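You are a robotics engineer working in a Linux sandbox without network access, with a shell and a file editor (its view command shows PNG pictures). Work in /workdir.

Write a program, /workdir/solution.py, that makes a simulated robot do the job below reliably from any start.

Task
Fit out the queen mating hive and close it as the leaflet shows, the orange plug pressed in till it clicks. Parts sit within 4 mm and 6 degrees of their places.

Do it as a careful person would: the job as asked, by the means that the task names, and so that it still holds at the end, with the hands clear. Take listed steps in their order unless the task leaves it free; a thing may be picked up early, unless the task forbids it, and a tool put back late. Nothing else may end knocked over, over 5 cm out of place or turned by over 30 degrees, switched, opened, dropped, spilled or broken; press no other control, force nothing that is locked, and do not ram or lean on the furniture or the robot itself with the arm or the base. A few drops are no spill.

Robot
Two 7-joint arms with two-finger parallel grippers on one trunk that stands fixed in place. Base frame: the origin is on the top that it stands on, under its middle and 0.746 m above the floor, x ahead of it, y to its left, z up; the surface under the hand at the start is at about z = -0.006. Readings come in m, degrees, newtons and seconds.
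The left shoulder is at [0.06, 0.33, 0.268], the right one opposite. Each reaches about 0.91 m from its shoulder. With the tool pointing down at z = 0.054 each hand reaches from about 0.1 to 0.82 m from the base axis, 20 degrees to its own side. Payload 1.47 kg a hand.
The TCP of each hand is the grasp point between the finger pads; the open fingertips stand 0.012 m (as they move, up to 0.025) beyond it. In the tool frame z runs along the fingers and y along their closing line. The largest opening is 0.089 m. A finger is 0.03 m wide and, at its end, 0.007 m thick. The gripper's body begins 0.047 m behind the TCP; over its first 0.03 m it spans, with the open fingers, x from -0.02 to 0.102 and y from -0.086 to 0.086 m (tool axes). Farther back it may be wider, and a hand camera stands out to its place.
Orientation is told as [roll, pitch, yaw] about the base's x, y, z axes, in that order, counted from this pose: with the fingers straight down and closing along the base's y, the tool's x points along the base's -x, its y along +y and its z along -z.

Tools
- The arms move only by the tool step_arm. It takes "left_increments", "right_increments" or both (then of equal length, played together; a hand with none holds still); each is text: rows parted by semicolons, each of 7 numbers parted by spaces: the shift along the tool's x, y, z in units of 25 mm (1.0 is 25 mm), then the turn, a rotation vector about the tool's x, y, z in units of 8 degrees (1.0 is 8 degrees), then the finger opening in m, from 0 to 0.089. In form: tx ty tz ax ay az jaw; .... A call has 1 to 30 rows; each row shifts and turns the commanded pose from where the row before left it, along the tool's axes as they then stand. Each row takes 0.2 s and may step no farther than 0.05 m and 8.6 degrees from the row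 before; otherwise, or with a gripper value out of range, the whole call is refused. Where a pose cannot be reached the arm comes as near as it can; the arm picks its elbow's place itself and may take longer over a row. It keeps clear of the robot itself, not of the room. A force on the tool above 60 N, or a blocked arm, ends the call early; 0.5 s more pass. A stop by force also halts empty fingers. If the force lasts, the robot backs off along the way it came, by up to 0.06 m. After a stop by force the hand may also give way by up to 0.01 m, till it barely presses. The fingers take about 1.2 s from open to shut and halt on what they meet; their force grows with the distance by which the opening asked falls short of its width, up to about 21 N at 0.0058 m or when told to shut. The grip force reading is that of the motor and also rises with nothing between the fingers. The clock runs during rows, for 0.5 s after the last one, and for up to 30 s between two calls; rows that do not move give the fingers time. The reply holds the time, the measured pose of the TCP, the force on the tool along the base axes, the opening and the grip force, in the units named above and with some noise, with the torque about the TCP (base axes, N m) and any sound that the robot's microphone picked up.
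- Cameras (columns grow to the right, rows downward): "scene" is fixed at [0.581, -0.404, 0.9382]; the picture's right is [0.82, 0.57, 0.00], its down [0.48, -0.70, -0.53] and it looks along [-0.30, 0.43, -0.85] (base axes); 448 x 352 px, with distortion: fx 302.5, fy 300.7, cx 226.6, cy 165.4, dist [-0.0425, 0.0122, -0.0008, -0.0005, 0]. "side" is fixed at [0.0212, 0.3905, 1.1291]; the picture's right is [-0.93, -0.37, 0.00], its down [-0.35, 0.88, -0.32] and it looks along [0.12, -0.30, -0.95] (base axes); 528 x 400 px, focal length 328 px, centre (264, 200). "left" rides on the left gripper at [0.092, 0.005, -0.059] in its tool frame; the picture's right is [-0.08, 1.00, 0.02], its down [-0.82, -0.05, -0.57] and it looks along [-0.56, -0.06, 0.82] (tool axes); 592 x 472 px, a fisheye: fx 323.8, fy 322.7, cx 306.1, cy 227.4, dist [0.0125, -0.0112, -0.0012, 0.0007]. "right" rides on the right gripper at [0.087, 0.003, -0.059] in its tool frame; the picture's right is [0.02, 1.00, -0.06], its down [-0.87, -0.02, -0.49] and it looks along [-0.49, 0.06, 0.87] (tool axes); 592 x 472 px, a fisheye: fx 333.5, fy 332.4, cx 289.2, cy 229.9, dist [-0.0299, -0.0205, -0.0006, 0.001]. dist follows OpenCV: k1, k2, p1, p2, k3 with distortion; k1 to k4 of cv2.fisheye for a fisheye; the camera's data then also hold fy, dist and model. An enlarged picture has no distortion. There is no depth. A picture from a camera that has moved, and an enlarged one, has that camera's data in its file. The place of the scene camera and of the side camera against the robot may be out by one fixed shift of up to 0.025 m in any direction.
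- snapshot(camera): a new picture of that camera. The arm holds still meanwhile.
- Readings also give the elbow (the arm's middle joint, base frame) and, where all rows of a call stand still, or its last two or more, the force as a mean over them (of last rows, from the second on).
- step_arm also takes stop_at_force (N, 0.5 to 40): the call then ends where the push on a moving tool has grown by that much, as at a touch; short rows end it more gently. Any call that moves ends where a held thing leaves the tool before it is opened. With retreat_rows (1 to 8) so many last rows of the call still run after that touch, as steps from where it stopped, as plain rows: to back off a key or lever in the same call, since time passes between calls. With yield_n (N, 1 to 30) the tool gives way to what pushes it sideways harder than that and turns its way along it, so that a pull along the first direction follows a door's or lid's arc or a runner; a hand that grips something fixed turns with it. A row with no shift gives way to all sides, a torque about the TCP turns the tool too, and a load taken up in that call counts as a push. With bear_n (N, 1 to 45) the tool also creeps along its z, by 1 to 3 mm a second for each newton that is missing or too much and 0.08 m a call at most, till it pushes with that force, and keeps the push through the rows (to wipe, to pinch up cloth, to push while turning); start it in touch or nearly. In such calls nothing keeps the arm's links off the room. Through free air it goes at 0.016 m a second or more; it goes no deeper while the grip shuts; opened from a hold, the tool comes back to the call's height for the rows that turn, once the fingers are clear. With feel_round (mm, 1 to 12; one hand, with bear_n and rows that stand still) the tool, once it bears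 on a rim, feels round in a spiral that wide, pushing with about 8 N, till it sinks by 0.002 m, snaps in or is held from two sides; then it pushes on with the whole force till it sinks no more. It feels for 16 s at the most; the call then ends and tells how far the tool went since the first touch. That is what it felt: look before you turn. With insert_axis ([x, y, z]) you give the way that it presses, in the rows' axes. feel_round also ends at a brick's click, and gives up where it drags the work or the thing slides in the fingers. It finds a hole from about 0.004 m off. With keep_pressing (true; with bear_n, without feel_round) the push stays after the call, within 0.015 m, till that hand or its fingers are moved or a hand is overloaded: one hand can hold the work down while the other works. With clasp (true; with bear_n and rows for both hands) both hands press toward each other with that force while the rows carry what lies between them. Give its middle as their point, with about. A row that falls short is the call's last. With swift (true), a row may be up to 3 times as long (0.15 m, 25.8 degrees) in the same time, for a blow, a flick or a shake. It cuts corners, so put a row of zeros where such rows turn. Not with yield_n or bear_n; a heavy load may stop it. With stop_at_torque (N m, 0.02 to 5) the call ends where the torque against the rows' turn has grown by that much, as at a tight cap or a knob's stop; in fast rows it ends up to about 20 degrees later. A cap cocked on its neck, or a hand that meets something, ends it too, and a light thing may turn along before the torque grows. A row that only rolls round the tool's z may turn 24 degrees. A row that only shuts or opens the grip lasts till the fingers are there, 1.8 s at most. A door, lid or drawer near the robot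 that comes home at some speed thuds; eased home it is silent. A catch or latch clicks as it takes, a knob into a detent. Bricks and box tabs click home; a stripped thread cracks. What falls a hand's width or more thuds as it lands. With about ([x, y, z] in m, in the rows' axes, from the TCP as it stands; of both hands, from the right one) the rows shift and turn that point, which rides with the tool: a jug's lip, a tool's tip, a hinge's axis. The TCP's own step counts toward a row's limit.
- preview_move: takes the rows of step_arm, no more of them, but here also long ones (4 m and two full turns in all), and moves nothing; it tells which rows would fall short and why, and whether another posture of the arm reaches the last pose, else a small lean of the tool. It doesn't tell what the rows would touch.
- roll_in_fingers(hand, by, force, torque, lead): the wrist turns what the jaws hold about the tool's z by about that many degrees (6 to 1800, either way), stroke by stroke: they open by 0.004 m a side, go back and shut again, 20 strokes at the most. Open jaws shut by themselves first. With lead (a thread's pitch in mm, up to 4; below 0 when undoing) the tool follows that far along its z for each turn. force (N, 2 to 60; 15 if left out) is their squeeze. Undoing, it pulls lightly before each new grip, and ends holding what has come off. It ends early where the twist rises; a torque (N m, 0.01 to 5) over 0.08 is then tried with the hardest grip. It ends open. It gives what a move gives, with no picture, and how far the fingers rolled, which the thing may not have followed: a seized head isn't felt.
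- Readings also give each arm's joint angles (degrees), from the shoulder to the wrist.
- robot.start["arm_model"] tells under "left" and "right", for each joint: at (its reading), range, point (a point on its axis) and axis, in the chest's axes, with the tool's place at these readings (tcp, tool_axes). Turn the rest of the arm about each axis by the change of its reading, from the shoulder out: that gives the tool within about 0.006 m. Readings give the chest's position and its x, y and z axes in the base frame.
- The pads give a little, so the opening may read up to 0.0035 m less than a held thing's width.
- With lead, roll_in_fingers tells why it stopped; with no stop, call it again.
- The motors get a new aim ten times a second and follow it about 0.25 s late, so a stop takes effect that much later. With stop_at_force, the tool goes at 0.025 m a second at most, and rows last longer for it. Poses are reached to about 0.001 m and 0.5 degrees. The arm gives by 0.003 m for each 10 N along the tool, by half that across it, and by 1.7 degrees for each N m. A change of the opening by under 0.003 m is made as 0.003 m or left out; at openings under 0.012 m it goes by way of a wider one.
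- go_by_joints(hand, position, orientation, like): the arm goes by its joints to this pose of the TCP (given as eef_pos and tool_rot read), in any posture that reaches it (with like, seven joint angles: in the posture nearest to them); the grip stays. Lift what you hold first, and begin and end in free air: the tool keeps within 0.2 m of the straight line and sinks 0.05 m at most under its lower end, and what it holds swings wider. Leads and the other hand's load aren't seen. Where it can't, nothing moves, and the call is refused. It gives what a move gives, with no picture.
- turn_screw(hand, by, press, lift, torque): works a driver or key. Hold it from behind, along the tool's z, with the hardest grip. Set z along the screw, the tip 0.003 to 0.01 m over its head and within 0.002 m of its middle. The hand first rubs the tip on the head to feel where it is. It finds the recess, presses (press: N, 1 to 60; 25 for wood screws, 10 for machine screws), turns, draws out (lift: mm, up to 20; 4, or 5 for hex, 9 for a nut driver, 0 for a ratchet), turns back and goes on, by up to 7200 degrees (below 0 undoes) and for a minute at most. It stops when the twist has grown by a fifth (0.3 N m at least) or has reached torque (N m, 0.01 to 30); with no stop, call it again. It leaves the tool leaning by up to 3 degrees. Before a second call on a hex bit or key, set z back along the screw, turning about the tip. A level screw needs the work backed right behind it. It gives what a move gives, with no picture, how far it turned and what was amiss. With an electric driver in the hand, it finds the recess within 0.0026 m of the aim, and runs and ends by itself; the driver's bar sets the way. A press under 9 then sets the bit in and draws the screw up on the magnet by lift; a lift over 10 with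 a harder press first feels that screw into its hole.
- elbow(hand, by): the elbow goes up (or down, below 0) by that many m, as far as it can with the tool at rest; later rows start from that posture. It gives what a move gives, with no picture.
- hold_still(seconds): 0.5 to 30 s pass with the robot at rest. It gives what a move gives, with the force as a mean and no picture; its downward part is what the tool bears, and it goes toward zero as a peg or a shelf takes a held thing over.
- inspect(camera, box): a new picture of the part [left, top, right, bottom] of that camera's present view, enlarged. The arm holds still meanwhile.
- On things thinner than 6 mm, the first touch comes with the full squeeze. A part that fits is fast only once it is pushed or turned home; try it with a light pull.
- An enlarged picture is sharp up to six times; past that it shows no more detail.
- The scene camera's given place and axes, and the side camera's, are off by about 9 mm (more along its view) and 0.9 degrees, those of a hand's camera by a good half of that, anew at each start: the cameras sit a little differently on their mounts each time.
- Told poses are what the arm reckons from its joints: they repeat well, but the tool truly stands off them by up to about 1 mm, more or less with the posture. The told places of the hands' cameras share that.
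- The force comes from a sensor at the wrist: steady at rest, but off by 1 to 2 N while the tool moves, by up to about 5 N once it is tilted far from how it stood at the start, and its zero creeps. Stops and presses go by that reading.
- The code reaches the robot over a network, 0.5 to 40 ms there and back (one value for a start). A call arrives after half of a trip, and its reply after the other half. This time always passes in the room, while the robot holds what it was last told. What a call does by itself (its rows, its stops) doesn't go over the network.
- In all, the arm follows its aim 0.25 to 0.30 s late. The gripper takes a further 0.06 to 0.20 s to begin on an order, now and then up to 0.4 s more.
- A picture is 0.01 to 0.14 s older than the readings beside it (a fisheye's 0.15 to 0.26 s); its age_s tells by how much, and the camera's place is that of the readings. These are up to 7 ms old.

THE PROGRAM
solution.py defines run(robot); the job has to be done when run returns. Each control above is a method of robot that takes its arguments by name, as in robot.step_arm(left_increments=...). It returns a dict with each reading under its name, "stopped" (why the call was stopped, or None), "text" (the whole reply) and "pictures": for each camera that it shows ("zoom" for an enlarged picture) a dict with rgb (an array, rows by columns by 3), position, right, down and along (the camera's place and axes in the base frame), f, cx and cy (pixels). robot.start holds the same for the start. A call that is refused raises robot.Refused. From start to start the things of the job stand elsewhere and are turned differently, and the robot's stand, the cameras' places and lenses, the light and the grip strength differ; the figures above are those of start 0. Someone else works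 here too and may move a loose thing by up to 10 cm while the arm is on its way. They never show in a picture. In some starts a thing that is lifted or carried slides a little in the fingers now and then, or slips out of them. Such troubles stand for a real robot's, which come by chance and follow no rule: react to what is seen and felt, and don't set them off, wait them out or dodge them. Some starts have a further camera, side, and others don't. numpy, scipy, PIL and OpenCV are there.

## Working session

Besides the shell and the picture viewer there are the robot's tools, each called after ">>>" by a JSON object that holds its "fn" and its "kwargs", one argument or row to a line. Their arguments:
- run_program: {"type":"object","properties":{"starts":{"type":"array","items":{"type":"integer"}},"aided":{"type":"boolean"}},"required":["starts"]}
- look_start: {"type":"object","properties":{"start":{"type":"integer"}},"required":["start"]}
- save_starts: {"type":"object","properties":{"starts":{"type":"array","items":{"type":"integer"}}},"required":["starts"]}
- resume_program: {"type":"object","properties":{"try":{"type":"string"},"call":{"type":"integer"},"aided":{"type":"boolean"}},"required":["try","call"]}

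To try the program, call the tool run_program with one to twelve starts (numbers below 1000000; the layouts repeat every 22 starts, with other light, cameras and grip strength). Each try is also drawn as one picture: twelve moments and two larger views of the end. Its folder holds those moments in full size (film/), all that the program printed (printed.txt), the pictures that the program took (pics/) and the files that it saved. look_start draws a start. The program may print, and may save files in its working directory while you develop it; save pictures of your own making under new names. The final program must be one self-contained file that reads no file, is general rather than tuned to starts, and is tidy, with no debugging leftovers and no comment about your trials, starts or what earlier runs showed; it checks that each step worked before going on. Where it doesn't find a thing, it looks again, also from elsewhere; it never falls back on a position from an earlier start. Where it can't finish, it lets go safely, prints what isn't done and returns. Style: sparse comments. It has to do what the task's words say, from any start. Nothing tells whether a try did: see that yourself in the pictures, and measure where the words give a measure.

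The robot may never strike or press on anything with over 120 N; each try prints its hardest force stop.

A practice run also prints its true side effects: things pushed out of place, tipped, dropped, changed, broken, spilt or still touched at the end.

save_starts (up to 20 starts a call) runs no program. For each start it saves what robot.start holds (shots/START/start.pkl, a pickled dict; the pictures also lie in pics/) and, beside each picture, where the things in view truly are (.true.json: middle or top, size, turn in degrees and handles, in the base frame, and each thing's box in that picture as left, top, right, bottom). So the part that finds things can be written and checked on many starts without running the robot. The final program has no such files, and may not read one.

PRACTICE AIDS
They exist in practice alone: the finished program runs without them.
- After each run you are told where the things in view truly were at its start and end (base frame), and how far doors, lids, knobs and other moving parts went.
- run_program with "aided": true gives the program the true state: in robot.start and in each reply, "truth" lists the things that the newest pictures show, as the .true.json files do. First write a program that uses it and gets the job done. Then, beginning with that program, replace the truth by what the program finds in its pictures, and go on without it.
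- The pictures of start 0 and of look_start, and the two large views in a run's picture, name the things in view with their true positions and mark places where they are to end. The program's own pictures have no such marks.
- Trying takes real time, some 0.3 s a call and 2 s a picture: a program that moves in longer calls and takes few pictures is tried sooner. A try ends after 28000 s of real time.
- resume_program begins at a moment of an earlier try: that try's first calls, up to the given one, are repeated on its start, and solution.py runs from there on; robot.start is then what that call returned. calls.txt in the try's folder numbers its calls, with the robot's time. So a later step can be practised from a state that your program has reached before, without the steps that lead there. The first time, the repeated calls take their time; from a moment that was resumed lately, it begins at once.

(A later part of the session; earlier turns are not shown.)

```bash
cd /workdir && ls && wc -l src/*.py dev/*.py && for s in 36 41; do echo "== $s"; grep -v "^stopped\|^None" runs/017_start$s/out.txt | tr -d ',' | sed 's/  */ /g' | cut -c1-150 | tail -n 45; done
```

```text
build.sh
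dev
pics
runs
shots
solution.py
src
start0
view
   71 src/a_geom.py
  144 src/b_shapes.py
   86 src/c1_view.py
  201 src/c2_find.py
  233 src/d_arm.py
   24 dev/cal0.py
  121 dev/explib.py
   10 dev/m_box.py
   23 dev/m_parts.py
   11 dev/m_stand.py
  138 dev/meas.py
   11 dev/mont.py
    6 dev/o1.py
   52 dev/o_hold.py
   20 dev/plotlay.py
   18 dev/t_common.py
  121 dev/t_pull.py
   48 dev/t_twist.py
   39 dev/t_twist2.py
    8 dev/truth.py
    9 dev/v0.py
   14 dev/v1.py
    6 dev/v10.py
    8 dev/v2.py
    9 dev/v3.py
   16 dev/v4.py
    9 dev/v5.py
   13 dev/v6.py
   10 dev/v7.py
   16 dev/v8.py
   11 dev/v9.py
   54 dev/vlib.py
 1560 total
== 36
0.02936791752030394
t 38 st [0.539 0.152 0.051] 93.0 0 part [0.533 0.254 0.068] rel 0.0 0 wrist 5 gap 22.0 T -1.03 F [1.4 0.7 2.7] H [-3.2 -3.3 8.2]
t 38 st [0.539 0.152 0.051] 93.0 0 part [0.541 0.103 0.068] rel 0.0 0 wrist 1 gap 21.6 T 0.97 F [-3.2 -3.3 8.2] H [1.4 0.7 2.7]
t 40 st [0.539 0.152 0.051] 93.0 0 part [0.534 0.255 0.068] rel 0.0 0 wrist 9 gap 24.0 T -1.14 F [0. 1.3 4.6] H [-4.6 -4.6 15.9]
t 40 st [0.539 0.152 0.051] 93.0 0 part [0.541 0.103 0.068] rel 0.0 0 wrist -3 gap 24.0 T 1.08 F [-4.6 -4.6 15.9] H [0. 1.3 4.6]
t 42 st [0.539 0.153 0.051] 93.0 0 part [0.534 0.255 0.068] rel 0.0 0 wrist 13 gap 26.0 T -1.25 F [1.1 1.7 3.9] H [-8.8 -9. 24.2]
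t 42 st [0.539 0.153 0.051] 93.0 0 part [0.542 0.103 0.068] rel -1.0 0 wrist -6 gap 25.2 T 1.57 F [-8.8 -9. 24.2] H [1.1 1.7 3.9]
t 45 st [0.54 0.153 0.051] 93.0 0 part [0.534 0.255 0.068] rel 1.0 0 wrist 17 gap 28.4 T -1.35 F [-0.6 1.6 5.9] H [ -9. -11. 30.1]
t 45 st [0.54 0.153 0.051] 93.0 0 part [0.542 0.104 0.068] rel -1.0 0 wrist -10 gap 28.0 T 1.55 F [ -9. -11. 30.1] H [-0.6 1.6 5.9]
t 47 st [0.54 0.153 0.051] 93.0 0 part [0.534 0.255 0.068] rel 1.0 0 wrist 21 gap 30.8 T -1.5 F [2.3 1.9 4.7] H [-10.7 -11.9 37.6]
t 47 st [0.54 0.153 0.051] 93.0 0 part [0.542 0.104 0.068] rel -1.0 0 wrist -14 gap 30.4 T 1.62 F [-10.7 -11.9 37.6] H [2.3 1.9 4.7]
t 50 st [0.54 0.154 0.051] 93.0 0 part [0.535 0.256 0.068] rel 1.0 0 wrist 24 gap 33.2 T -1.67 F [2.2 3.4 4.5] H [-13.6 -16.2 44.3]
t 50 st [0.54 0.154 0.051] 93.0 0 part [0.543 0.105 0.068] rel -1.0 0 wrist -16 gap 32.0 T 2.51 F [-13.6 -16.2 44.3] H [2.2 3.4 4.5]
t 52 st [0.541 0.155 0.05] 93.0 0 part [0.537 0.257 0.068] rel 0.0 0 wrist 28 gap 36.4 T -1.82 F [5. 4.3 3. ] H [-15.5 -18.6 49.8]
t 52 st [0.541 0.155 0.05] 93.0 0 part [0.544 0.106 0.068] rel -1.0 0 wrist -19 gap 33.6 T 3.19 F [-15.5 -18.6 49.8] H [5. 4.3 3. ]
t 55 st [0.542 0.155 0.051] 93.0 0 part [0.538 0.257 0.068] rel 0.0 0 wrist 28 gap 36.4 T -1.17 F [-0.8 -0.1 3.8] H [-1.4 -2.6 2.5]
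t 55 st [0.542 0.155 0.051] 93.0 0 part [0.545 0.106 0.068] rel -1.0 0 wrist -18 gap 32.8 T 1.1 F [-1.4 -2.6 2.5] H [-0.8 -0.1 3.8]
t 64 st [0.542 0.155 0.051] 93.0 0 part [0.538 0.257 0.068] rel 0.0 0 wrist 28 gap 36.4 T -1.2 F [-0.3 0.1 3.6] H [-0.9 -2.5 2.6]
t 64 st [0.542 0.155 0.051] 93.0 0 part [0.545 0.106 0.068] rel -1.0 1 wrist -18 gap 32.8 T 1.2 F [-0.9 -2.5 2.6] H [-0.3 0.1 3.6]
t 72 st [0.542 0.155 0.051] 93.0 0 part [0.538 0.257 0.068] rel 0.0 0 wrist 28 gap 36.4 T -1.2 F [-0.1 0. 3.5] H [-0.6 -2.1 2.5]
t 72 st [0.542 0.155 0.051] 93.0 0 part [0.545 0.106 0.068] rel -1.0 1 wrist -18 gap 32.8 T 1.2 F [-0.6 -2.1 2.5] H [-0.1 0. 3.5]
t 81 st [0.543 0.155 0.051] 93.0 0 part [0.538 0.257 0.068] rel 0.0 0 wrist 28 gap 36.4 T -1.2 F [-0.1 0.1 3.6] H [-0.1 -1.8 2.5]
t 81 st [0.543 0.155 0.051] 93.0 0 part [0.545 0.107 0.068] rel -1.0 1 wrist -18 gap 32.8 T 1.2 F [-0.1 -1.8 2.5] H [-0.1 0.1 3.6]
t 89 st [0.543 0.155 0.051] 93.0 0 part [0.538 0.257 0.068] rel 0.0 0 wrist 28 gap 36.4 T -1.21 F [0. 0.1 3.4] H [ 0. -1.6 2.5]
t 89 st [0.543 0.155 0.051] 93.0 0 part [0.545 0.107 0.068] rel -1.0 1 wrist -18 gap 32.8 T 1.21 F [ 0. -1.6 2.5] H [0. 0.1 3.4]
== 41
t 44 st [0.432 -0.177 0.048] -96.0 0 part [0.422 -0.275 0.065] rel 0.0 0 wrist -27 gap 34.4 T 1.32 F [ 0.2 -0.3 0. ] H [-1.6 0.7 0.3]
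t 46 st [0.432 -0.177 0.048] -96.0 0 part [0.437 -0.129 0.065] rel 1.0 0 wrist 19 gap 36.7 T -1.49 F [1.5 0.7 0. ] H [-0.7 -0.7 0. ]
t 46 st [0.432 -0.177 0.048] -96.0 0 part [0.422 -0.275 0.065] rel -1.0 0 wrist -31 gap 36.7 T 1.54 F [-0.7 -0.7 0. ] H [1.5 0.7 0. ]
t 50 st [0.432 -0.177 0.049] -96.0 0 part [0.437 -0.129 0.065] rel 1.0 0 wrist 23 gap 39.9 T -1.71 F [-0.6 -2.4 -0.1] H [0.2 2.9 0.1]
t 50 st [0.432 -0.177 0.049] -96.0 0 part [0.421 -0.275 0.066] rel -1.0 0 wrist -35 gap 39.9 T 1.73 F [0.2 2.9 0.1] H [-0.6 -2.4 -0.1]
t 52 st [0.434 -0.177 0.048] -96.0 0 part [0.439 -0.129 0.065] rel 1.0 0 wrist 26 gap 43.3 T -1.98 F [ 1. -1.9 -0.1] H [-0.8 2.3 0.3]
t 52 st [0.434 -0.177 0.048] -96.0 0 part [0.423 -0.275 0.065] rel -1.0 0 wrist -38 gap 42.8 T 2.08 F [-0.8 2.3 0.3] H [ 1. -1.9 -0.1]
t 54 st [0.435 -0.177 0.049] -96.0 0 part [0.44 -0.129 0.065] rel 1.0 0 wrist 30 gap 46.8 T -2.4 F [-1.6 -1.6 -0.1] H [ 0.7 1.7 -0.1]
t 54 st [0.435 -0.177 0.049] -96.0 0 part [0.424 -0.275 0.066] rel -1.0 0 wrist -42 gap 46.4 T 2.31 F [ 0.7 1.7 -0.1] H [-1.6 -1.6 -0.1]
t 57 st [0.435 -0.177 0.048] -96.0 0 part [0.44 -0.129 0.065] rel 1.0 0 wrist 33 gap 50.4 T -2.52 F [ 2.6 -0.4 -0.3] H [-2.3 1.2 0.4]
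t 57 st [0.435 -0.177 0.048] -96.0 0 part [0.425 -0.275 0.065] rel -1.0 0 wrist -45 gap 50.0 T 2.75 F [-2.3 1.2 0.4] H [ 2.6 -0.4 -0.3]
t 59 st [0.435 -0.177 0.048] -96.0 0 part [0.44 -0.13 0.065] rel 1.0 0 wrist 36 gap 54.0 T -3.16 F [-1.4 -0.1 0.3] H [ 0.8 0.4 -0.1]
t 59 st [0.435 -0.177 0.048] -96.0 0 part [0.424 -0.275 0.065] rel -2.0 0 wrist -48 gap 53.6 T 3.09 F [ 0.8 0.4 -0.1] H [-1.4 -0.1 0.3]
t 66 st [0.435 -0.177 0.048] -96.0 0 part [0.44 -0.129 0.065] rel 1.0 0 wrist 38 gap 56.1 T -3.36 F [ 1.2 -0.8 0.1] H [-1. 1.5 0.1]
t 66 st [0.435 -0.177 0.048] -96.0 0 part [0.424 -0.275 0.065] rel -2.0 0 wrist -50 gap 54.8 T 3.48 F [-1. 1.5 0.1] H [ 1.2 -0.8 0.1]
t 71 st [0.435 -0.177 0.048] -96.0 0 part [0.44 -0.129 0.065] rel 2.0 0 wrist 39 gap 57.1 T -3.8 F [-1.2 -1.3 0.1] H [0.5 1.2 0. ]
t 71 st [0.435 -0.177 0.048] -96.0 0 part [0.424 -0.275 0.065] rel -2.0 0 wrist -51 gap 56.7 T 3.73 F [0.5 1.2 0. ] H [-1.2 -1.3 0.1]
t 77 st [0.435 -0.177 0.048] -96.0 0 part [0.44 -0.13 0.065] rel 2.0 0 wrist 41 gap 59.2 T -4.07 F [1.2 0. 0. ] H [-0.8 0.7 -0.1]
t 77 st [0.435 -0.177 0.048] -96.0 0 part [0.425 -0.276 0.065] rel -2.0 0 wrist -53 gap 58.8 T 4.15 F [-0.8 0.7 -0.1] H [1.2 0. 0. ]
t 83 st [0.436 -0.177 0.048] -96.0 0 part [0.441 -0.129 0.065] rel 2.0 0 wrist 42 gap 61.1 T -4.38 F [-0.1 -2.3 0. ] H [0.5 2.2 0.1]
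t 83 st [0.436 -0.177 0.048] -96.0 0 part [0.425 -0.275 0.065] rel -2.0 1 wrist -54 gap 60.5 T 4.31 F [0.5 2.2 0.1] H [-0.1 -2.3 0. ]
t 88 st [0.436 -0.177 0.048] -96.0 0 part [0.441 -0.129 0.065] rel 2.0 0 wrist 43 gap 62.8 T -4.8 F [ 0.3 -1.7 -0.1] H [-0.7 1.4 0.3]
t 88 st [0.436 -0.177 0.048] -96.0 0 part [0.425 -0.275 0.065] rel -3.0 1 wrist -55 gap 62.4 T 4.82 F [-0.7 1.4 0.3] H [ 0.3 -1.7 -0.1]
t 93 st [0.437 -0.177 0.048] -96.0 0 part [0.442 -0.129 0.065] rel 2.0 0 wrist 45 gap 64.9 T -5.25 F [-0.8 -0.4 -0.1] H [0.6 0.4 0.3]
t 93 st [0.437 -0.177 0.048] -96.0 0 part [0.426 -0.275 0.065] rel -3.0 0 wrist -57 gap 64.5 T 5.1 F [0.6 0.4 0.3] H [-0.8 -0.4 -0.1]
t 99 st [0.437 -0.178 0.048] -96.0 0 part [0.443 -0.13 0.065] rel 2.0 0 wrist 46 gap 67.6 T -5.52 F [ 0.1 -2.6 0. ] H [-0.6 2.8 0.1]
t 99 st [0.437 -0.178 0.048] -96.0 0 part [0.426 -0.276 0.065] rel -3.0 0 wrist -59 gap 67.2 T 5.62 F [-0.6 2.8 0.1] H [ 0.1 -2.6 0. ]
t 106 st [0.438 -0.178 0.048] -97.0 0 part [0.443 -0.13 0.065] rel 3.0 0 wrist 48 gap 70.8 T -6.18 F [-1.8 -0.5 -0.1] H [1.9 0.4 0.2]
t 106 st [0.438 -0.178 0.048] -97.0 0 part [0.426 -0.276 0.065] rel -3.0 0 wrist -60 gap 69.5 T 5.88 F [1.9 0.4 0.2] H [-1.8 -0.5 -0.1]
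t 111 st [0.437 -0.177 0.048] -96.0 0 part [0.442 -0.129 0.065] rel 3.0 0 wrist 50 gap 73.3 T -6.87 F [ 0. -0.5 -0.1] H [-0.2 0.6 0.3]
t 111 st [0.437 -0.177 0.048] -96.0 0 part [0.426 -0.276 0.065] rel -4.0 0 wrist -62 gap 72.9 T 6.88 F [-0.2 0.6 0.3] H [ 0. -0.5 -0.1]
t 116 st [0.435 -0.177 0.048] -96.0 0 part [0.441 -0.129 0.065] rel 4.0 0 wrist 52 gap 76.4 T -7.85 F [ 0.1 0.6 -0.1] H [-0.6 0.2 0.5]
t 116 st [0.435 -0.177 0.048] -96.0 0 part [0.424 -0.276 0.065] rel -4.0 0 wrist -64 gap 76.0 T 7.92 F [-0.6 0.2 0.5] H [ 0.1 0.6 -0.1]
t 121 st [0.434 -0.177 0.048] -96.0 0 part [0.439 -0.129 0.065] rel 4.0 1 wrist 53 gap 79.2 T -8.88 F [ 0.2 2.4 -0.2] H [-0.7 -2.2 0.6]
t 121 st [0.434 -0.177 0.048] -96.0 0 part [0.423 -0.275 0.065] rel -5.0 0 wrist -65 gap 78.3 T 8.87 F [-0.7 -2.2 0.6] H [ 0.2 2.4 -0.2]
t 127 st [0.432 -0.177 0.048] -96.0 0 part [0.438 -0.129 0.065] rel 4.0 1 wrist 55 gap 81.7 T -10.55 F [0.7 3.9 0. ] H [-1. -3.6 0.3]
t 127 st [0.432 -0.177 0.048] -96.0 0 part [0.422 -0.275 0.065] rel -5.0 1 wrist -67 gap 81.3 T 10.63 F [-1. -3.6 0.3] H [0.7 3.9 0. ]
t 135 st [0.432 -0.177 0.048] -96.0 0 part [0.438 -0.129 0.065] rel 4.0 1 wrist 55 gap 81.7 T -10.46 F [1. 3.1 0. ] H [-0.9 -2.9 0.1]
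t 135 st [0.432 -0.177 0.048] -96.0 0 part [0.422 -0.275 0.065] rel -5.0 1 wrist -67 gap 81.7 T 10.54 F [-0.9 -2.9 0.1] H [1. 3.1 0. ]
t 144 st [0.432 -0.177 0.048] -96.0 0 part [0.438 -0.129 0.065] rel 4.0 1 wrist 55 gap 81.9 T -10.38 F [1. 2.6 0.1] H [-0.9 -2.4 0.2]
t 144 st [0.432 -0.177 0.048] -96.0 0 part [0.422 -0.275 0.065] rel -5.0 1 wrist -67 gap 81.7 T 10.49 F [-0.9 -2.4 0.2] H [1. 2.6 0.1]
t 152 st [0.432 -0.177 0.048] -96.0 0 part [0.438 -0.129 0.065] rel 4.0 1 wrist 55 gap 81.9 T -10.3 F [1. 2.3 0.1] H [-1.3 -2.1 0. ]
t 152 st [0.432 -0.177 0.048] -96.0 0 part [0.422 -0.275 0.065] rel -5.0 1 wrist -67 gap 81.7 T 10.44 F [-1.3 -2.1 0. ] H [1. 2.3 0.1]
t 161 st [0.433 -0.177 0.048] -96.0 0 part [0.438 -0.129 0.065] rel 4.0 1 wrist 55 gap 81.9 T -10.2 F [1.4 1.4 0. ] H [-1.7 -1.8 -0.1]
t 161 st [0.433 -0.177 0.048] -96.0 0 part [0.422 -0.274 0.065] rel -5.0 1 wrist -67 gap 81.7 T 10.42 F [-1.7 -1.8 -0.1] H [1.4 1.4 0. ]
```

```bash
cd /workdir && cat src/a_geom.py src/b_shapes.py
```

```text
"""Fits out the queen mating hive and closes it, in the order of the leaflet."""
import itertools
from functools import cached_property

import cv2
import numpy as np
from scipy import linalg, ndimage, optimize
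from scipy.spatial.transform import Rotation

MM = 0.001
UP = np.array([0.0, 0.0, 1.0])
FINGERS_DOWN = np.diag([-1.0, 1.0, -1.0, 1.0])


class Failed(Exception):
    """A step did not work."""


# ---------------------------------------------------------------- poses

def shift(x=0.0, y=0.0, z=0.0):
    pose = np.eye(4)
    pose[:3, 3] = x, y, z
    return pose


def turn(x=0.0, y=0.0, z=0.0):
    pose = np.eye(4)
    pose[:3, :3] = cv2.Rodrigues(np.radians([x, y, z]))[0]
    return pose


def inv(pose):
    back = np.eye(4)
    back[:3, :3] = pose[:3, :3].T
    back[:3, 3] = -pose[:3, 3] @ pose[:3, :3]
    return back


def carry(pose, points):
    return np.asarray(points) @ pose[:3, :3].T + pose[:3, 3]


def about(point, rotation):
    return shift(*point) @ rotation @ shift(*-np.asarray(point))


def rotvec(pose):
    return Rotation.from_matrix(pose[:3, :3]).as_rotvec(degrees=True)


def between(start, end, part):
    pose = start @ turn(*part * rotvec(inv(start) @ end))
    pose[:3, 3] += part * (end[:3, 3] - start[:3, 3])
    return pose


def heading(vector):
    return np.degrees(np.arctan2(vector[1], vector[0]))


def lean(pose):
    return np.degrees(np.arccos(np.clip(pose[2, 2], -1, 1)))


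def norm(vectors):
    return np.sqrt((np.asarray(vectors) ** 2).sum(-1))


def unit(vectors):
    return vectors / (norm(vectors)[..., None] + 1e-12)
# ---------------------------------------------------------------- shapes, in mm at nominal size

WOOD, BLUE, WHITE, GREY, BROWN, ORANGE, DARK = range(1, 8)


def mirror_x(block):
    return [block, (-block[1], -block[0], *block[2:])]


def mirror_y(block):
    return [block, (*block[:2], -block[3], -block[2], *block[4:])]


def slab(x, y, low, high, paint):
    return [(-x, x, -y, y, low, high, paint)]


def walls(inner, outer, low, high, paint):
    return (mirror_x((inner[0], outer[0], -outer[1], outer[1], low, high, paint))
            + mirror_y((-inner[0], inner[0], inner[1], outer[1], low, high, paint)))


class Shape:
    """Blocks (x0, x1, y0, y1, z0, z1, paint) and upright rounds (x, y, radius, z0, z1, paint)."""

    def __init__(self, blocks=(), rounds=()):
        self.blocks = np.array(blocks, float).reshape(-1, 7)
        self.rounds = np.array(rounds, float).reshape(-1, 6)
        hulls = [(x - r, x + r, y - r, y + r, low, high) for x, y, r, low, high, _ in rounds]
        hulls = np.vstack([self.blocks[:, :6], np.reshape(hulls, (-1, 6))])
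        self.low, self.high = hulls[:, 0::2], hulls[:, 1::2]
        self.height = self.high[:, 2].max()

    def paint(self, points):
        inside = ((points[:, None] > self.blocks[:, 0:6:2]) & (points[:, None] < self.blocks[:, 1:6:2])).all(-1)
        return (inside * self.blocks[:, 6]).max(1)

    @cached_property
    def creases(self):
        """Points along the outer edges and the borders of paints, each with its direction."""
        found = []
        for block, axis, (i, j) in itertools.product(self.blocks, range(3), np.ndindex(2, 2)):
            low, size, (along, u, v) = block[0:6:2], block[1:6:2] - block[0:6:2], np.roll(np.eye(3), -axis, 0)
            count = max(1, int(size[axis] / 3))
            points = low + size * (np.outer((np.arange(count) + 0.5) / count, along) + i * u + j * v)
            out_u, out_v = (2 * i - 1) * 0.2 * u, (2 * j - 1) * 0.2 * v
            ahead, *beside = (self.paint(points + a * out_u + b * out_v) for a, b in ((1, 1), (1, -1), (-1, 1)))
            shows = ((np.min(beside, 0) == 0) & (np.max(beside, 0) != block[6]) & (ahead != block[6]))
            found.append(np.hstack([points, np.tile(along, (count, 1))])[shows])
        for x, y, radius, low, high, _ in self.rounds:
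            angles = np.linspace(0, 2 * np.pi, int(3 * radius), endpoint=False)
            ring = np.column_stack([np.cos(angles), np.sin(angles), 0 * angles])
            found += [np.hstack([radius * ring + [x, y, z], np.cross(UP, ring)]) for z in (low, high)]
        return np.vstack(found)

    def edges(self, eye):
        found = [self.creases]
        for x, y, radius, low, high, _ in self.rounds:
            swing = np.degrees(np.arccos(min(1, radius / (norm(eye[:2] - [x, y]) + 1e-6))))
            for side in (swing, -swing):
                foot = radius * turn(z=heading(eye[:2] - [x, y]) + side)[:2, 0] + [x, y]
                found.append(np.reshape([(*foot, z, *UP) for z in np.arange(low + 1.5, high - 1, 2)], (-1, 6)))
        return np.vstack(found)

    def hides(self, eye, points):
        rays = points - eye + 1e-9
        near, far = (self.low + 0.2 - eye) / rays[:, None], (self.high - 0.2 - eye) / rays[:, None]
        enter, leave = np.minimum(near, far).max(-1), np.maximum(near, far).min(-1)
        for i, (x, y, radius, *_) in enumerate(self.rounds, len(self.blocks)):
            start, length = eye[:2] - [x, y], norm(rays[:, :2])
            middle = -rays[:, :2] @ start / length ** 2
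            half = np.sqrt(np.maximum((radius - 0.2) ** 2 - start @ start + (middle * length) ** 2, 0)) / length
            enter[:, i], leave[:, i] = np.maximum(enter[:, i], middle - half), np.minimum(leave[:, i], middle + half)
        return ((enter < leave) & (enter < 1) & (leave > 0)).any(1)


FRAME_X = (16, -18, -52, -86)
SPACERS = ((-105, -97.3), (-74.8, -63.1), (-40.9, -29.1), (-6.9, 4.8), (27, 35), (46.8, 105))
BOX = Shape(walls((111.5, 66.5), (118.4, 73.4), 12.8, 124, BLUE) + slab(118.4, 73.4, 0, 12.8, WOOD)
            + mirror_x((102.5, 111.5, -66.5, 66.5, 12.8, 118, WOOD))
            + mirror_y((-102.5, 102.5, 57.4, 66.5, 12.8, 108, WOOD))
            + [block for a, b in SPACERS for block in mirror_y((a, b, 57.4, 66.5, 108, 115.6, WOOD))
               + mirror_y((a + 2.4, b - 2.4, 57.4, 66.5, 115.6, 118, WOOD))]
            + mirror_x((118.4, 130.5, -60, 60, 86, 96, BLUE)) + [(-60, 0, -103.4, -73.4, 0, 10, WOOD)])
FEEDER = Shape(slab(25.3, 55.2, 0, 3, WHITE) + walls((22.4, 52.3), (25.3, 55.2), 3, 103, WHITE)
               + slab(22.4, 4, 3, 103, WHITE))
FLOAT = Shape(slab(20, 20, 0, 8, WOOD), [(0, 0, 6, 8, 96, WOOD)])
EXCLUDER = Shape(slab(5, 65.5, 95, 101, WOOD) + slab(5, 56, 87, 95, WOOD) + slab(2, 56, 0, 87, GREY))
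FRAME = Shape(slab(10, 65.5, 89, 95, WOOD) + slab(10, 55.7, 81, 89, WOOD) + slab(7, 52, 0, 4, WOOD)
              + mirror_y((-8.9, 8.9, 47, 52, 4, 81, WOOD)) + slab(4, 47, 4, 81, BROWN))
LID = Shape(slab(34, 65.5, 0, 8, WOOD), [(0, 0, 9.8, 8, 30, BROWN)])
CROWN = Shape(slab(75.5, 65.5, 0, 8, WOOD),
              [(-42, 0, 9.8, 8, 30, BROWN), (42, 0, 9.8, 8, 30, BROWN), (0, 0, 6, 7, 8.01, DARK)])
PLUG = Shape(rounds=[(0, 0, 3.3, 0, 6, WOOD), (0, 0, 4.8, 6, 20, WOOD), (0, 0, 5.7, 20, 28, ORANGE),
                     (0, 0, 11, 28, 45, ORANGE)])
ROOF = Shape(walls((122, 77), (129.5, 84.5), 0, 58, GREY) + slab(130.5, 85.5, 58, 60, GREY)
             + slab(48.5, 10, 60, 82, BROWN))
BLOCK = Shape(slab(20, 19, 0, 38, WOOD))
LEAFLET = Shape(slab(216, 155, 0, 1, WHITE))
EASEL = Shape([(-214, 214, z / 1.73 - 72, 120, 0, z, WHITE) for z in range(20, 270, 40)])
STAND = Shape(mirror_x((125.5, 137, -77, 77, 0, 100, WOOD)) + mirror_y((-125.5, 125.5, 56, 69.3, 84, 100, WOOD)))
FULL_STAND = Shape([(x - 6, x + 6, -77, 77, 95, 100, WOOD) for x in np.linspace(-131, 131, 12)])


class Thing:
    def __init__(self, name, shape, pose, scale=1.0):
        self.name, self.shape, self.pose, self.scale = name, shape, pose, scale * np.ones(3)
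        self.score = self.sureness = 0.0

    def put(self, pose):
        return Thing(self.name, self.shape, pose, self.scale)

    def at(self, x=0.0, y=0.0, z=0.0):
        return self.pose @ shift(*np.array([x, y, z]) * self.scale * MM)

    def world(self, points):
        return carry(self.pose, np.asarray(points) * self.scale * MM)

    def local(self, points):
        return carry(inv(self.pose), points) / (self.scale * MM)

    @property
    def middle(self):
        return self.world((0, 0, self.shape.height / 2))

    def distance(self, points):
        points = self.local(points)[..., None, :]
        gaps = np.maximum(self.shape.low - points, points - self.shape.high) * self.scale * MM
        return (norm(np.maximum(gaps, 0)) + np.minimum(gaps.max(-1), 0)).min(-1)

    def outline(self):
        ranges = zip(self.shape.low.min(0), self.shape.high.max(0))
        return self.world(list(itertools.product(*[np.linspace(a, b, 3) for a, b in ranges])))

    def edges(self, eye, others=()):
        """The edge points that show from the eye, and their directions."""
        edges = self.shape.edges(self.local(eye))
        points, along = self.world(edges[:, :3]), edges[:, 3:] @ self.pose[:3, :3].T
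        for thing in (self, *others):
            rays, towards = unit(points - eye), unit(thing.middle - eye)
            hidden = rays @ towards > (unit(thing.outline() - eye) @ towards).min()
            hidden[hidden] = thing.shape.hides(thing.local(eye), thing.local(points[hidden]))
            points, along = points[~hidden], along[~hidden]
        return points, along
```

```bash
cd /workdir && cat src/c1_view.py src/c2_find.py
```

```text
# ---------------------------------------------------------------- pictures

def camera_pose(picture):
    pose = shift(*picture["position"])
    axes = np.column_stack([picture["right"], picture["down"], picture["along"]])
    pose[:3, :3] = Rotation.from_matrix(axes).as_matrix()
    return pose


class Camera:
    """A hand's camera: where it is told to sit on the tool, and how far off that it truly sits."""

    def __init__(self, picture, tool):
        self.lens = {key: value for key, value in picture.items() if key != "rgb"}
        self.size = np.array(picture["rgb"].shape[1::-1])
        self.mount = inv(tool) @ camera_pose(picture)
        self.pose = np.eye(4)


def project(lens, points):
    if lens.get("model") == "fisheye":
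        radius = norm(points[..., :2]) + 1e-12
        angle = np.minimum(np.arctan2(radius, points[..., 2]), 1.4)
        gain = angle * np.polyval([*lens["dist"][::-1], 1], angle ** 2) / radius
    else:
        gain = 1 / np.maximum(points[..., 2], 0.005)
    focal = np.array([lens["f"], lens.get("fy", lens["f"])])
    return points[..., :2] * gain[..., None] * focal + [lens["cx"] - 0.5, lens["cy"] - 0.5]


class View:
    """A picture from a hand's camera; balls are the robot's parts that may be in the way."""

    def __init__(self, camera, picture, balls):
        self.camera, self.lens, self.told = camera, picture, camera_pose(picture)
        rgb = cv2.GaussianBlur(picture["rgb"].astype(np.float32), (0, 0), 0.7)
        self.tone = rgb + 1.5 * (rgb - rgb.mean(2, keepdims=True))
        self.sight = np.where(ndimage.minimum_filter(rgb.max(2), 7, mode="constant") > 4, 9, 0).astype(np.float32)
        centres = carry(inv(self.pose), balls[:, :3])
        angles = np.linspace(0, 2 * np.pi, 16)[:, None]
        for centre, radius in sorted(zip(centres, balls[:, 3] + 0.004), key=lambda ball: -norm(ball[0])):
            if centre[2] > 0 and norm(centre) > 1.2 * radius:
                across = unit(np.cross(centre, [0, 1, 0])) * radius / np.sqrt(1 - (radius / norm(centre)) ** 2)
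                ring = centre + np.cos(angles) * across + np.sin(angles) * np.cross(unit(centre), across)
                cv2.fillConvexPoly(self.sight, project(picture, ring).astype(np.int32), norm(centre) - radius)

    @property
    def pose(self):
        return self.told @ self.camera.pose

    @property
    def eye(self):
        return self.pose[:3, 3]

    def pixels(self, points):
        return project(self.lens, carry(inv(self.pose), points)).astype(np.float32)

    def shows(self, points, pixels):
        columns, rows = np.moveaxis(np.clip(pixels, 0, np.array(self.sight.shape[::-1]) - 1).astype(int), -1, 0)
        return self.sight[rows, columns] > norm(points - self.eye)

    def edges_near(self, thing, others, reach):
        """For each edge point in sight: its normal, the size of a pixel there, and the picture's edges beside it."""
        points, along = thing.edges(self.eye, others)
        pixels, normals = self.pixels(points), np.cross(unit(points - self.eye), along)
        keep = self.shows(points, pixels) & (norm(normals) > 0.3)
        if keep.sum() < 6:
            return None
        points, along, pixels, normals = points[keep], along[keep], pixels[keep], unit(normals[keep])
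        along = unit(self.pixels(points + MM * along) - pixels)
        across = along[:, ::-1] * [1, -1]
        size = MM / ((self.pixels(points + MM * normals) - pixels) * across).sum(1)
        count = int(min(reach / np.median(np.abs(size)), 80)) + 5
        steps = np.arange(-count - 0.5, count + 1)
        lines = [cv2.remap(self.tone, (pixels[:, None] + steps[:, None] * across[:, None] + side * along[:, None])
                           .astype(np.float32), None, cv2.INTER_LINEAR, borderMode=cv2.BORDER_REPLICATE)
                 for side in (-1.5, 0, 1.5)]
        light = lines[1].mean((1, 2))[:, None] + 30
        slope, aslant = norm(np.diff(sum(lines), axis=1)) / 3 / light, (lines[2] - lines[0])
        aslant = norm(aslant[:, 1:-2] + aslant[:, 2:-1]) / 6 / light
        before, here, after = slope[:, :-2], slope[:, 1:-1], slope[:, 2:]
        strength = np.maximum(here - 1.5 * aslant - 0.004, 0) * (here > before) * (here >= after)
        offsets = np.arange(1 - count, count) + (after - before) / np.maximum(4 * here - 2 * before - 2 * after, 1e-6)
        best = np.argsort(-strength, 1)[:, :3 + count // 6]
        strength, offsets = np.take_along_axis(strength, best, 1), np.take_along_axis(offsets, best, 1)
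        return points, normals, np.abs(size), offsets * size[:, None], strength / (strength + 0.025)
# ---------------------------------------------------------------- finding things

TABLE_AREA = (-0.06, -0.8), (0.8, 0.8)
ARM_SCATTER = np.diag([0.3, 0.3, 0.3, 0.08, 0.08, 0.08]) ** 2


def nudged(thing, frame, change):
    """The thing shifted (mm) and turned (degrees) in the frame's axes, and stretched (percent) along its own."""
    pose = frame @ shift(*change[:3] * MM) @ turn(*change[3:6]) @ inv(frame) @ thing.pose
    return Thing(thing.name, thing.shape, pose, thing.scale * (1 + change[6:] / 100))


def evidence(thing, frame, views, others, reach):
    """Per edge point: how a nudge moves it, the size of a pixel, and the offsets and strengths of nearby edges."""
    found = [edges for edges in (view.edges_near(thing, others, reach * MM) for view in views) if edges]
    if not found:
        return None
    points, normals, size = (np.concatenate([edges[i] for edges in found]) for i in range(3))
    most = max(edges[3].shape[1] for edges in found)
    offsets, strength = (np.vstack([np.pad(edges[i], ((0, 0), (0, most - edges[i].shape[1]))) for edges in found])
                         for i in (3, 4))
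    push = normals @ frame[:3, :3]
    moves = np.hstack([push, np.radians(np.cross(carry(inv(frame), points) / MM, push)),
                       thing.local(points) * (normals @ thing.pose[:3, :3]) / 100])
    return moves, size / MM, offsets / MM, strength


def best_nudge(moves, size, offsets, strength, spread, reach):
    """A random search for the nudge that lays most points on edges."""
    random = np.random.default_rng(0)
    some = random.permutation(len(moves))[:400]
    slack = np.maximum(size[some], reach / 12)
    step = np.median(slack) / 2
    grid = np.arange(-reach, reach + step, step)
    table = (strength[some, :, None] * np.exp(-0.5 * ((offsets[some, :, None] - grid) / slack[:, None, None]) ** 2))
    table = table.max(1)
    trials = np.vstack([0 * spread, random.uniform(-1, 1, (1000, 9)) * spread])
    for _ in range(7):
        cells = np.clip(np.rint((trials @ moves[some].T + reach) / step).astype(int), 0, len(grid) - 1)
        best = trials[np.argsort(-table[np.arange(len(some)), cells].sum(1))[:20]]
        noise = random.normal(size=(400, 9)) * random.choice([0, 0.1, 0.1, 0.4], (400, 9))
        trials = np.vstack([best, np.clip(np.repeat(best, 20, 0) + noise * spread, -spread, spread)])
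    return best[0]


def support(moves, match, weight):
    """How well the edges bear the thing out, on the whole and on its weakest side: 0 to 1."""
    weight = weight / weight.sum()
    moves = moves / (np.sqrt(weight @ moves ** 2) + 1e-6)
    mean, floor = weight @ match, 0.1 * np.eye(9)
    weakest = linalg.eigvalsh(moves.T * weight * match @ moves + mean * floor, moves.T * weight @ moves + floor)[0]
    return (mean + weakest) / 2 * len(match) / (len(match) + 15)


def fit(thing, views, spread, others=(), frame=None):
    """Lays the thing on its edges in the views; spread is the largest nudge that it may need."""
    frame = shift(*thing.middle) if frame is None else frame
    spread = np.pad(spread, (0, 9 - len(spread))) + 1e-4
    radius = norm(thing.outline() - frame[:3, 3]).mean() / MM
    reach = spread[:3].max() + radius * (np.radians(spread[3:6].max()) + spread[6:].max() / 200)
    total = np.zeros(9)
    for stage in range(3):
        found = evidence(thing, frame, views, others, reach)
        if found is None:
            return thing.put(thing.pose)
        moves, size, offsets, strength = found
        change = best_nudge(*found, spread, reach) if stage == 0 else np.zeros(9)
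        noise = np.hypot(0.6 * size, 0.3)
        for slack in np.linspace(reach / 12, 0, 6):
            misses = offsets - (moves @ change)[:, None]
            match = strength * np.exp(-0.5 * (misses / np.hypot(noise, slack)[:, None]) ** 2)
            miss, match = np.take_along_axis(misses, match.argmax(1)[:, None], 1)[:, 0], match.max(1)
            weighted = moves.T * match / (10 * (noise ** 2 + slack ** 2))
            sureness = weighted @ moves + np.diag(4 / spread ** 2)
            change = change + np.linalg.solve(sureness, weighted @ miss - 4 * (total + change) / spread ** 2)
        thing, frame, total = nudged(thing, frame, change), frame @ shift(*change[:3] * MM), total + change
        reach = min(reach, 4)
    thing.score, thing.sureness = support(moves, match, 1 / size), sureness
    return thing


class Plan:
    """The views laid on level planes and merged, over a patch of the table."""

    def __init__(self, views, low, high, cell):
        self.views, self.cell, self.levels = views, cell, {}
        self.grid = np.stack(np.meshgrid(*(np.arange(a, b, cell) for a, b in zip(low[:2], high[:2])), [0]), -1)[:, :, 0]

    def merged(self, height, feature):
        total, weights = 0, 0.1
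        for view in self.views:
            points = self.grid + height * UP
            pixels, steep = view.pixels(points), unit(view.eye - points)[..., 2]
            blur = 0.5 * self.cell * view.lens["f"] / max(view.eye[2] - height, 0.1)
            tone = cv2.remap(cv2.GaussianBlur(view.tone, (0, 0), blur), pixels, None, cv2.INTER_LINEAR)
            weight = (view.shows(points, pixels) * steep ** 4)[..., None]
            total, weights = total + weight * feature(tone), weights + weight
        return (total / weights).astype(np.float32)

    def edges(self, height):
        """The edges at this height, each as the cosine and sine of twice its direction."""
        def directions(tone):
            dy, dx = np.gradient(tone, axis=(0, 1)) / (tone.mean(2, keepdims=True) + 30)
            double = np.stack([(dy ** 2 - dx ** 2).sum(2), -2 * (dx * dy).sum(2)], -1)
            return double / (norm(double)[..., None] + 0.05 ** 2)

        level = round(height / self.cell)
        if level not in self.levels:
            self.levels[level] = self.merged(level * self.cell, directions)
        return self.levels[level]

    def guesses(self, thing, turns):
        """Poses of the thing, slid and turned to where its top edges match, the best first."""
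        points, along = thing.edges(thing.middle + [0.001, 0.002, 30])
        points, along = points - thing.middle * [1, 1, 0], along[:, 0] + 1j * along[:, 1]
        layers, left = [], np.abs(along) > 0.9
        while len(layers) < 3 and left.sum() > 0.08 * len(points):
            near = np.abs(points[:, 2] - points[left, 2][::5, None]) < 2 * self.cell
            layers.append(near[(near & left).sum(1).argmax()] & left)
            left = left & ~layers[-1]
        half = int(norm(points[:, :2]).max() / self.cell) + 2
        angles = np.arange(*turns, min(15, 110 / half))
        best, best_angle = np.zeros((2, *self.grid.shape[:2]), np.float32)
        for angle in angles:
            spots = np.rint(carry(turn(z=angle), points) / self.cell).astype(int) + half
            double, response = (along * np.exp(1j * np.radians(angle))) ** 2, 0
            for layer in layers:
                mask = np.zeros((2 * half + 1, 2 * half + 1, 2), np.float32)
                mask[spots[layer, 1], spots[layer, 0]] = np.column_stack([double.real, double.imag])[layer]
                edges = np.pad(self.edges(np.median(points[layer, 2])), ((half, half), (half, half), (0, 0)))
                response = response + cv2.matchTemplate(edges, mask, cv2.TM_CCORR)
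            best_angle[response > best], best = angle, np.maximum(best, response)
        peaks = np.argwhere((best == ndimage.maximum_filter(best, 7)) & (best > 0))
        for row, column in sorted(peaks, key=lambda peak: -best[tuple(peak)])[:300]:
            yield shift(*self.grid[row, column]) @ turn(z=best_angle[row, column]) @ shift(*-thing.middle[:2]) @ thing.pose


def overlap(one, other, depth):
    """Whether two things would be in the same place."""
    return any(a.distance(b.world(b.shape.creases[::4, :3])).min() < -depth or a.distance(b.middle) < 0
               for a, b in ((one, other), (other, one)))


def search(plan, thing, others, spread=(5, 5, 1, 0, 0, 5), turns=(0, 180), count=6):
    """The fitted guesses that are clear of the other things, the best first."""
    looks = Thing(thing.name, FULL_STAND, thing.pose) if thing.shape is STAND else thing
    guesses = (thing.put(pose) for pose in plan.guesses(looks, turns))
    guesses = (guess for guess in guesses if not any(overlap(guess, other, 2 * plan.cell) for other in others))
    found = []
    for guess in itertools.islice(guesses, count):
        views = sorted((view for view in plan.views if view.shows(guess.middle, view.pixels(guess.middle))),
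                       key=lambda view: norm(view.eye - guess.middle))
        found.append(fit(guess, views[:4], spread, others))
    return sorted(found, key=lambda thing: -thing.score)


def colour(views, points):
    """The mean shares of red, green and blue at these points."""
    seen = [np.ones((1, 3))]
    for view in views:
        pixels = view.pixels(points)
        seen.append(cv2.remap(view.lens["rgb"], pixels[None], None, cv2.INTER_LINEAR)[0][view.shows(points, pixels)])
    return np.vstack(seen).sum(0) / np.vstack(seen).sum()


def find_box(views):
    plan = Plan(views, *TABLE_AREA, 0.005)
    found = [box for scale in (0.96, 1.01, 1.06)
             for box in search(plan, Thing("box", BOX, shift(z=-0.005), scale), [], (8, 8, 8, 0, 0, 4, 3, 3), count=3)]
    rim = [(x, y, 124) for x in np.linspace(-115, 115, 20) for y in (-70.5, 70.5)]
    box = max(found, key=lambda box: box.score + colour(views, box.world(rim)) @ [-1, 0, 1])
    return Thing("box", BOX, box.pose, box.scale[:2].mean())


def calibrate(box, views):
    """Finds the box's place and size, and how the cameras truly sit, so that all views of it agree."""
    cameras = list(dict.fromkeys(view.camera for view in views))
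    for spread in ((25, 25, 35, 1.5, 1.5, 3), (10, 10, 14, 1.5, 1.5, 2), (3, 3, 4, 1, 1, 1)):
        ways = [[fit(way, [view], spread, frame=way.at(z=110)) for view in views]
                for way in (box, box.put(box.pose @ turn(z=180)))]
        way = int(np.argmax([sum(seen.score for seen in way) for way in ways]))
        start, scale = box.pose @ turn(z=180 * way), box.scale[0]
        sightings = [(view, inv(view.pose) @ seen.at(z=110),
                      np.linalg.inv(np.linalg.cholesky(np.linalg.inv(seen.sureness)[:6, :6] + ARM_SCATTER)))
                     for view, seen in zip(views, ways[way]) if seen.score > 0.3]

        def settle(values):
            for camera, change in zip(cameras, values[5:].reshape(-1, 6)):
                camera.pose = shift(*change[:3] * 6 * MM) @ turn(*change[3:] * 0.7)
            return Thing("box", BOX, start @ shift(*values[:3] * MM) @ turn(z=values[3]), scale + values[4] / 100)

        def misses(values):
            trial, found = settle(values), [values[5:]]
            for view, seen, weight in sightings:
                miss = inv(view.pose @ shift(*seen[:3, 3] * (trial.scale / scale - 1)) @ seen) @ trial.at(z=110)
                found.append(weight @ [*miss[:3, 3] / MM, *rotvec(miss)])
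            return np.concatenate(found)

        solved = optimize.least_squares(misses, np.zeros(5 + 6 * len(cameras)), loss="soft_l1", f_scale=2)
        box = settle(solved.x)
    return box
```

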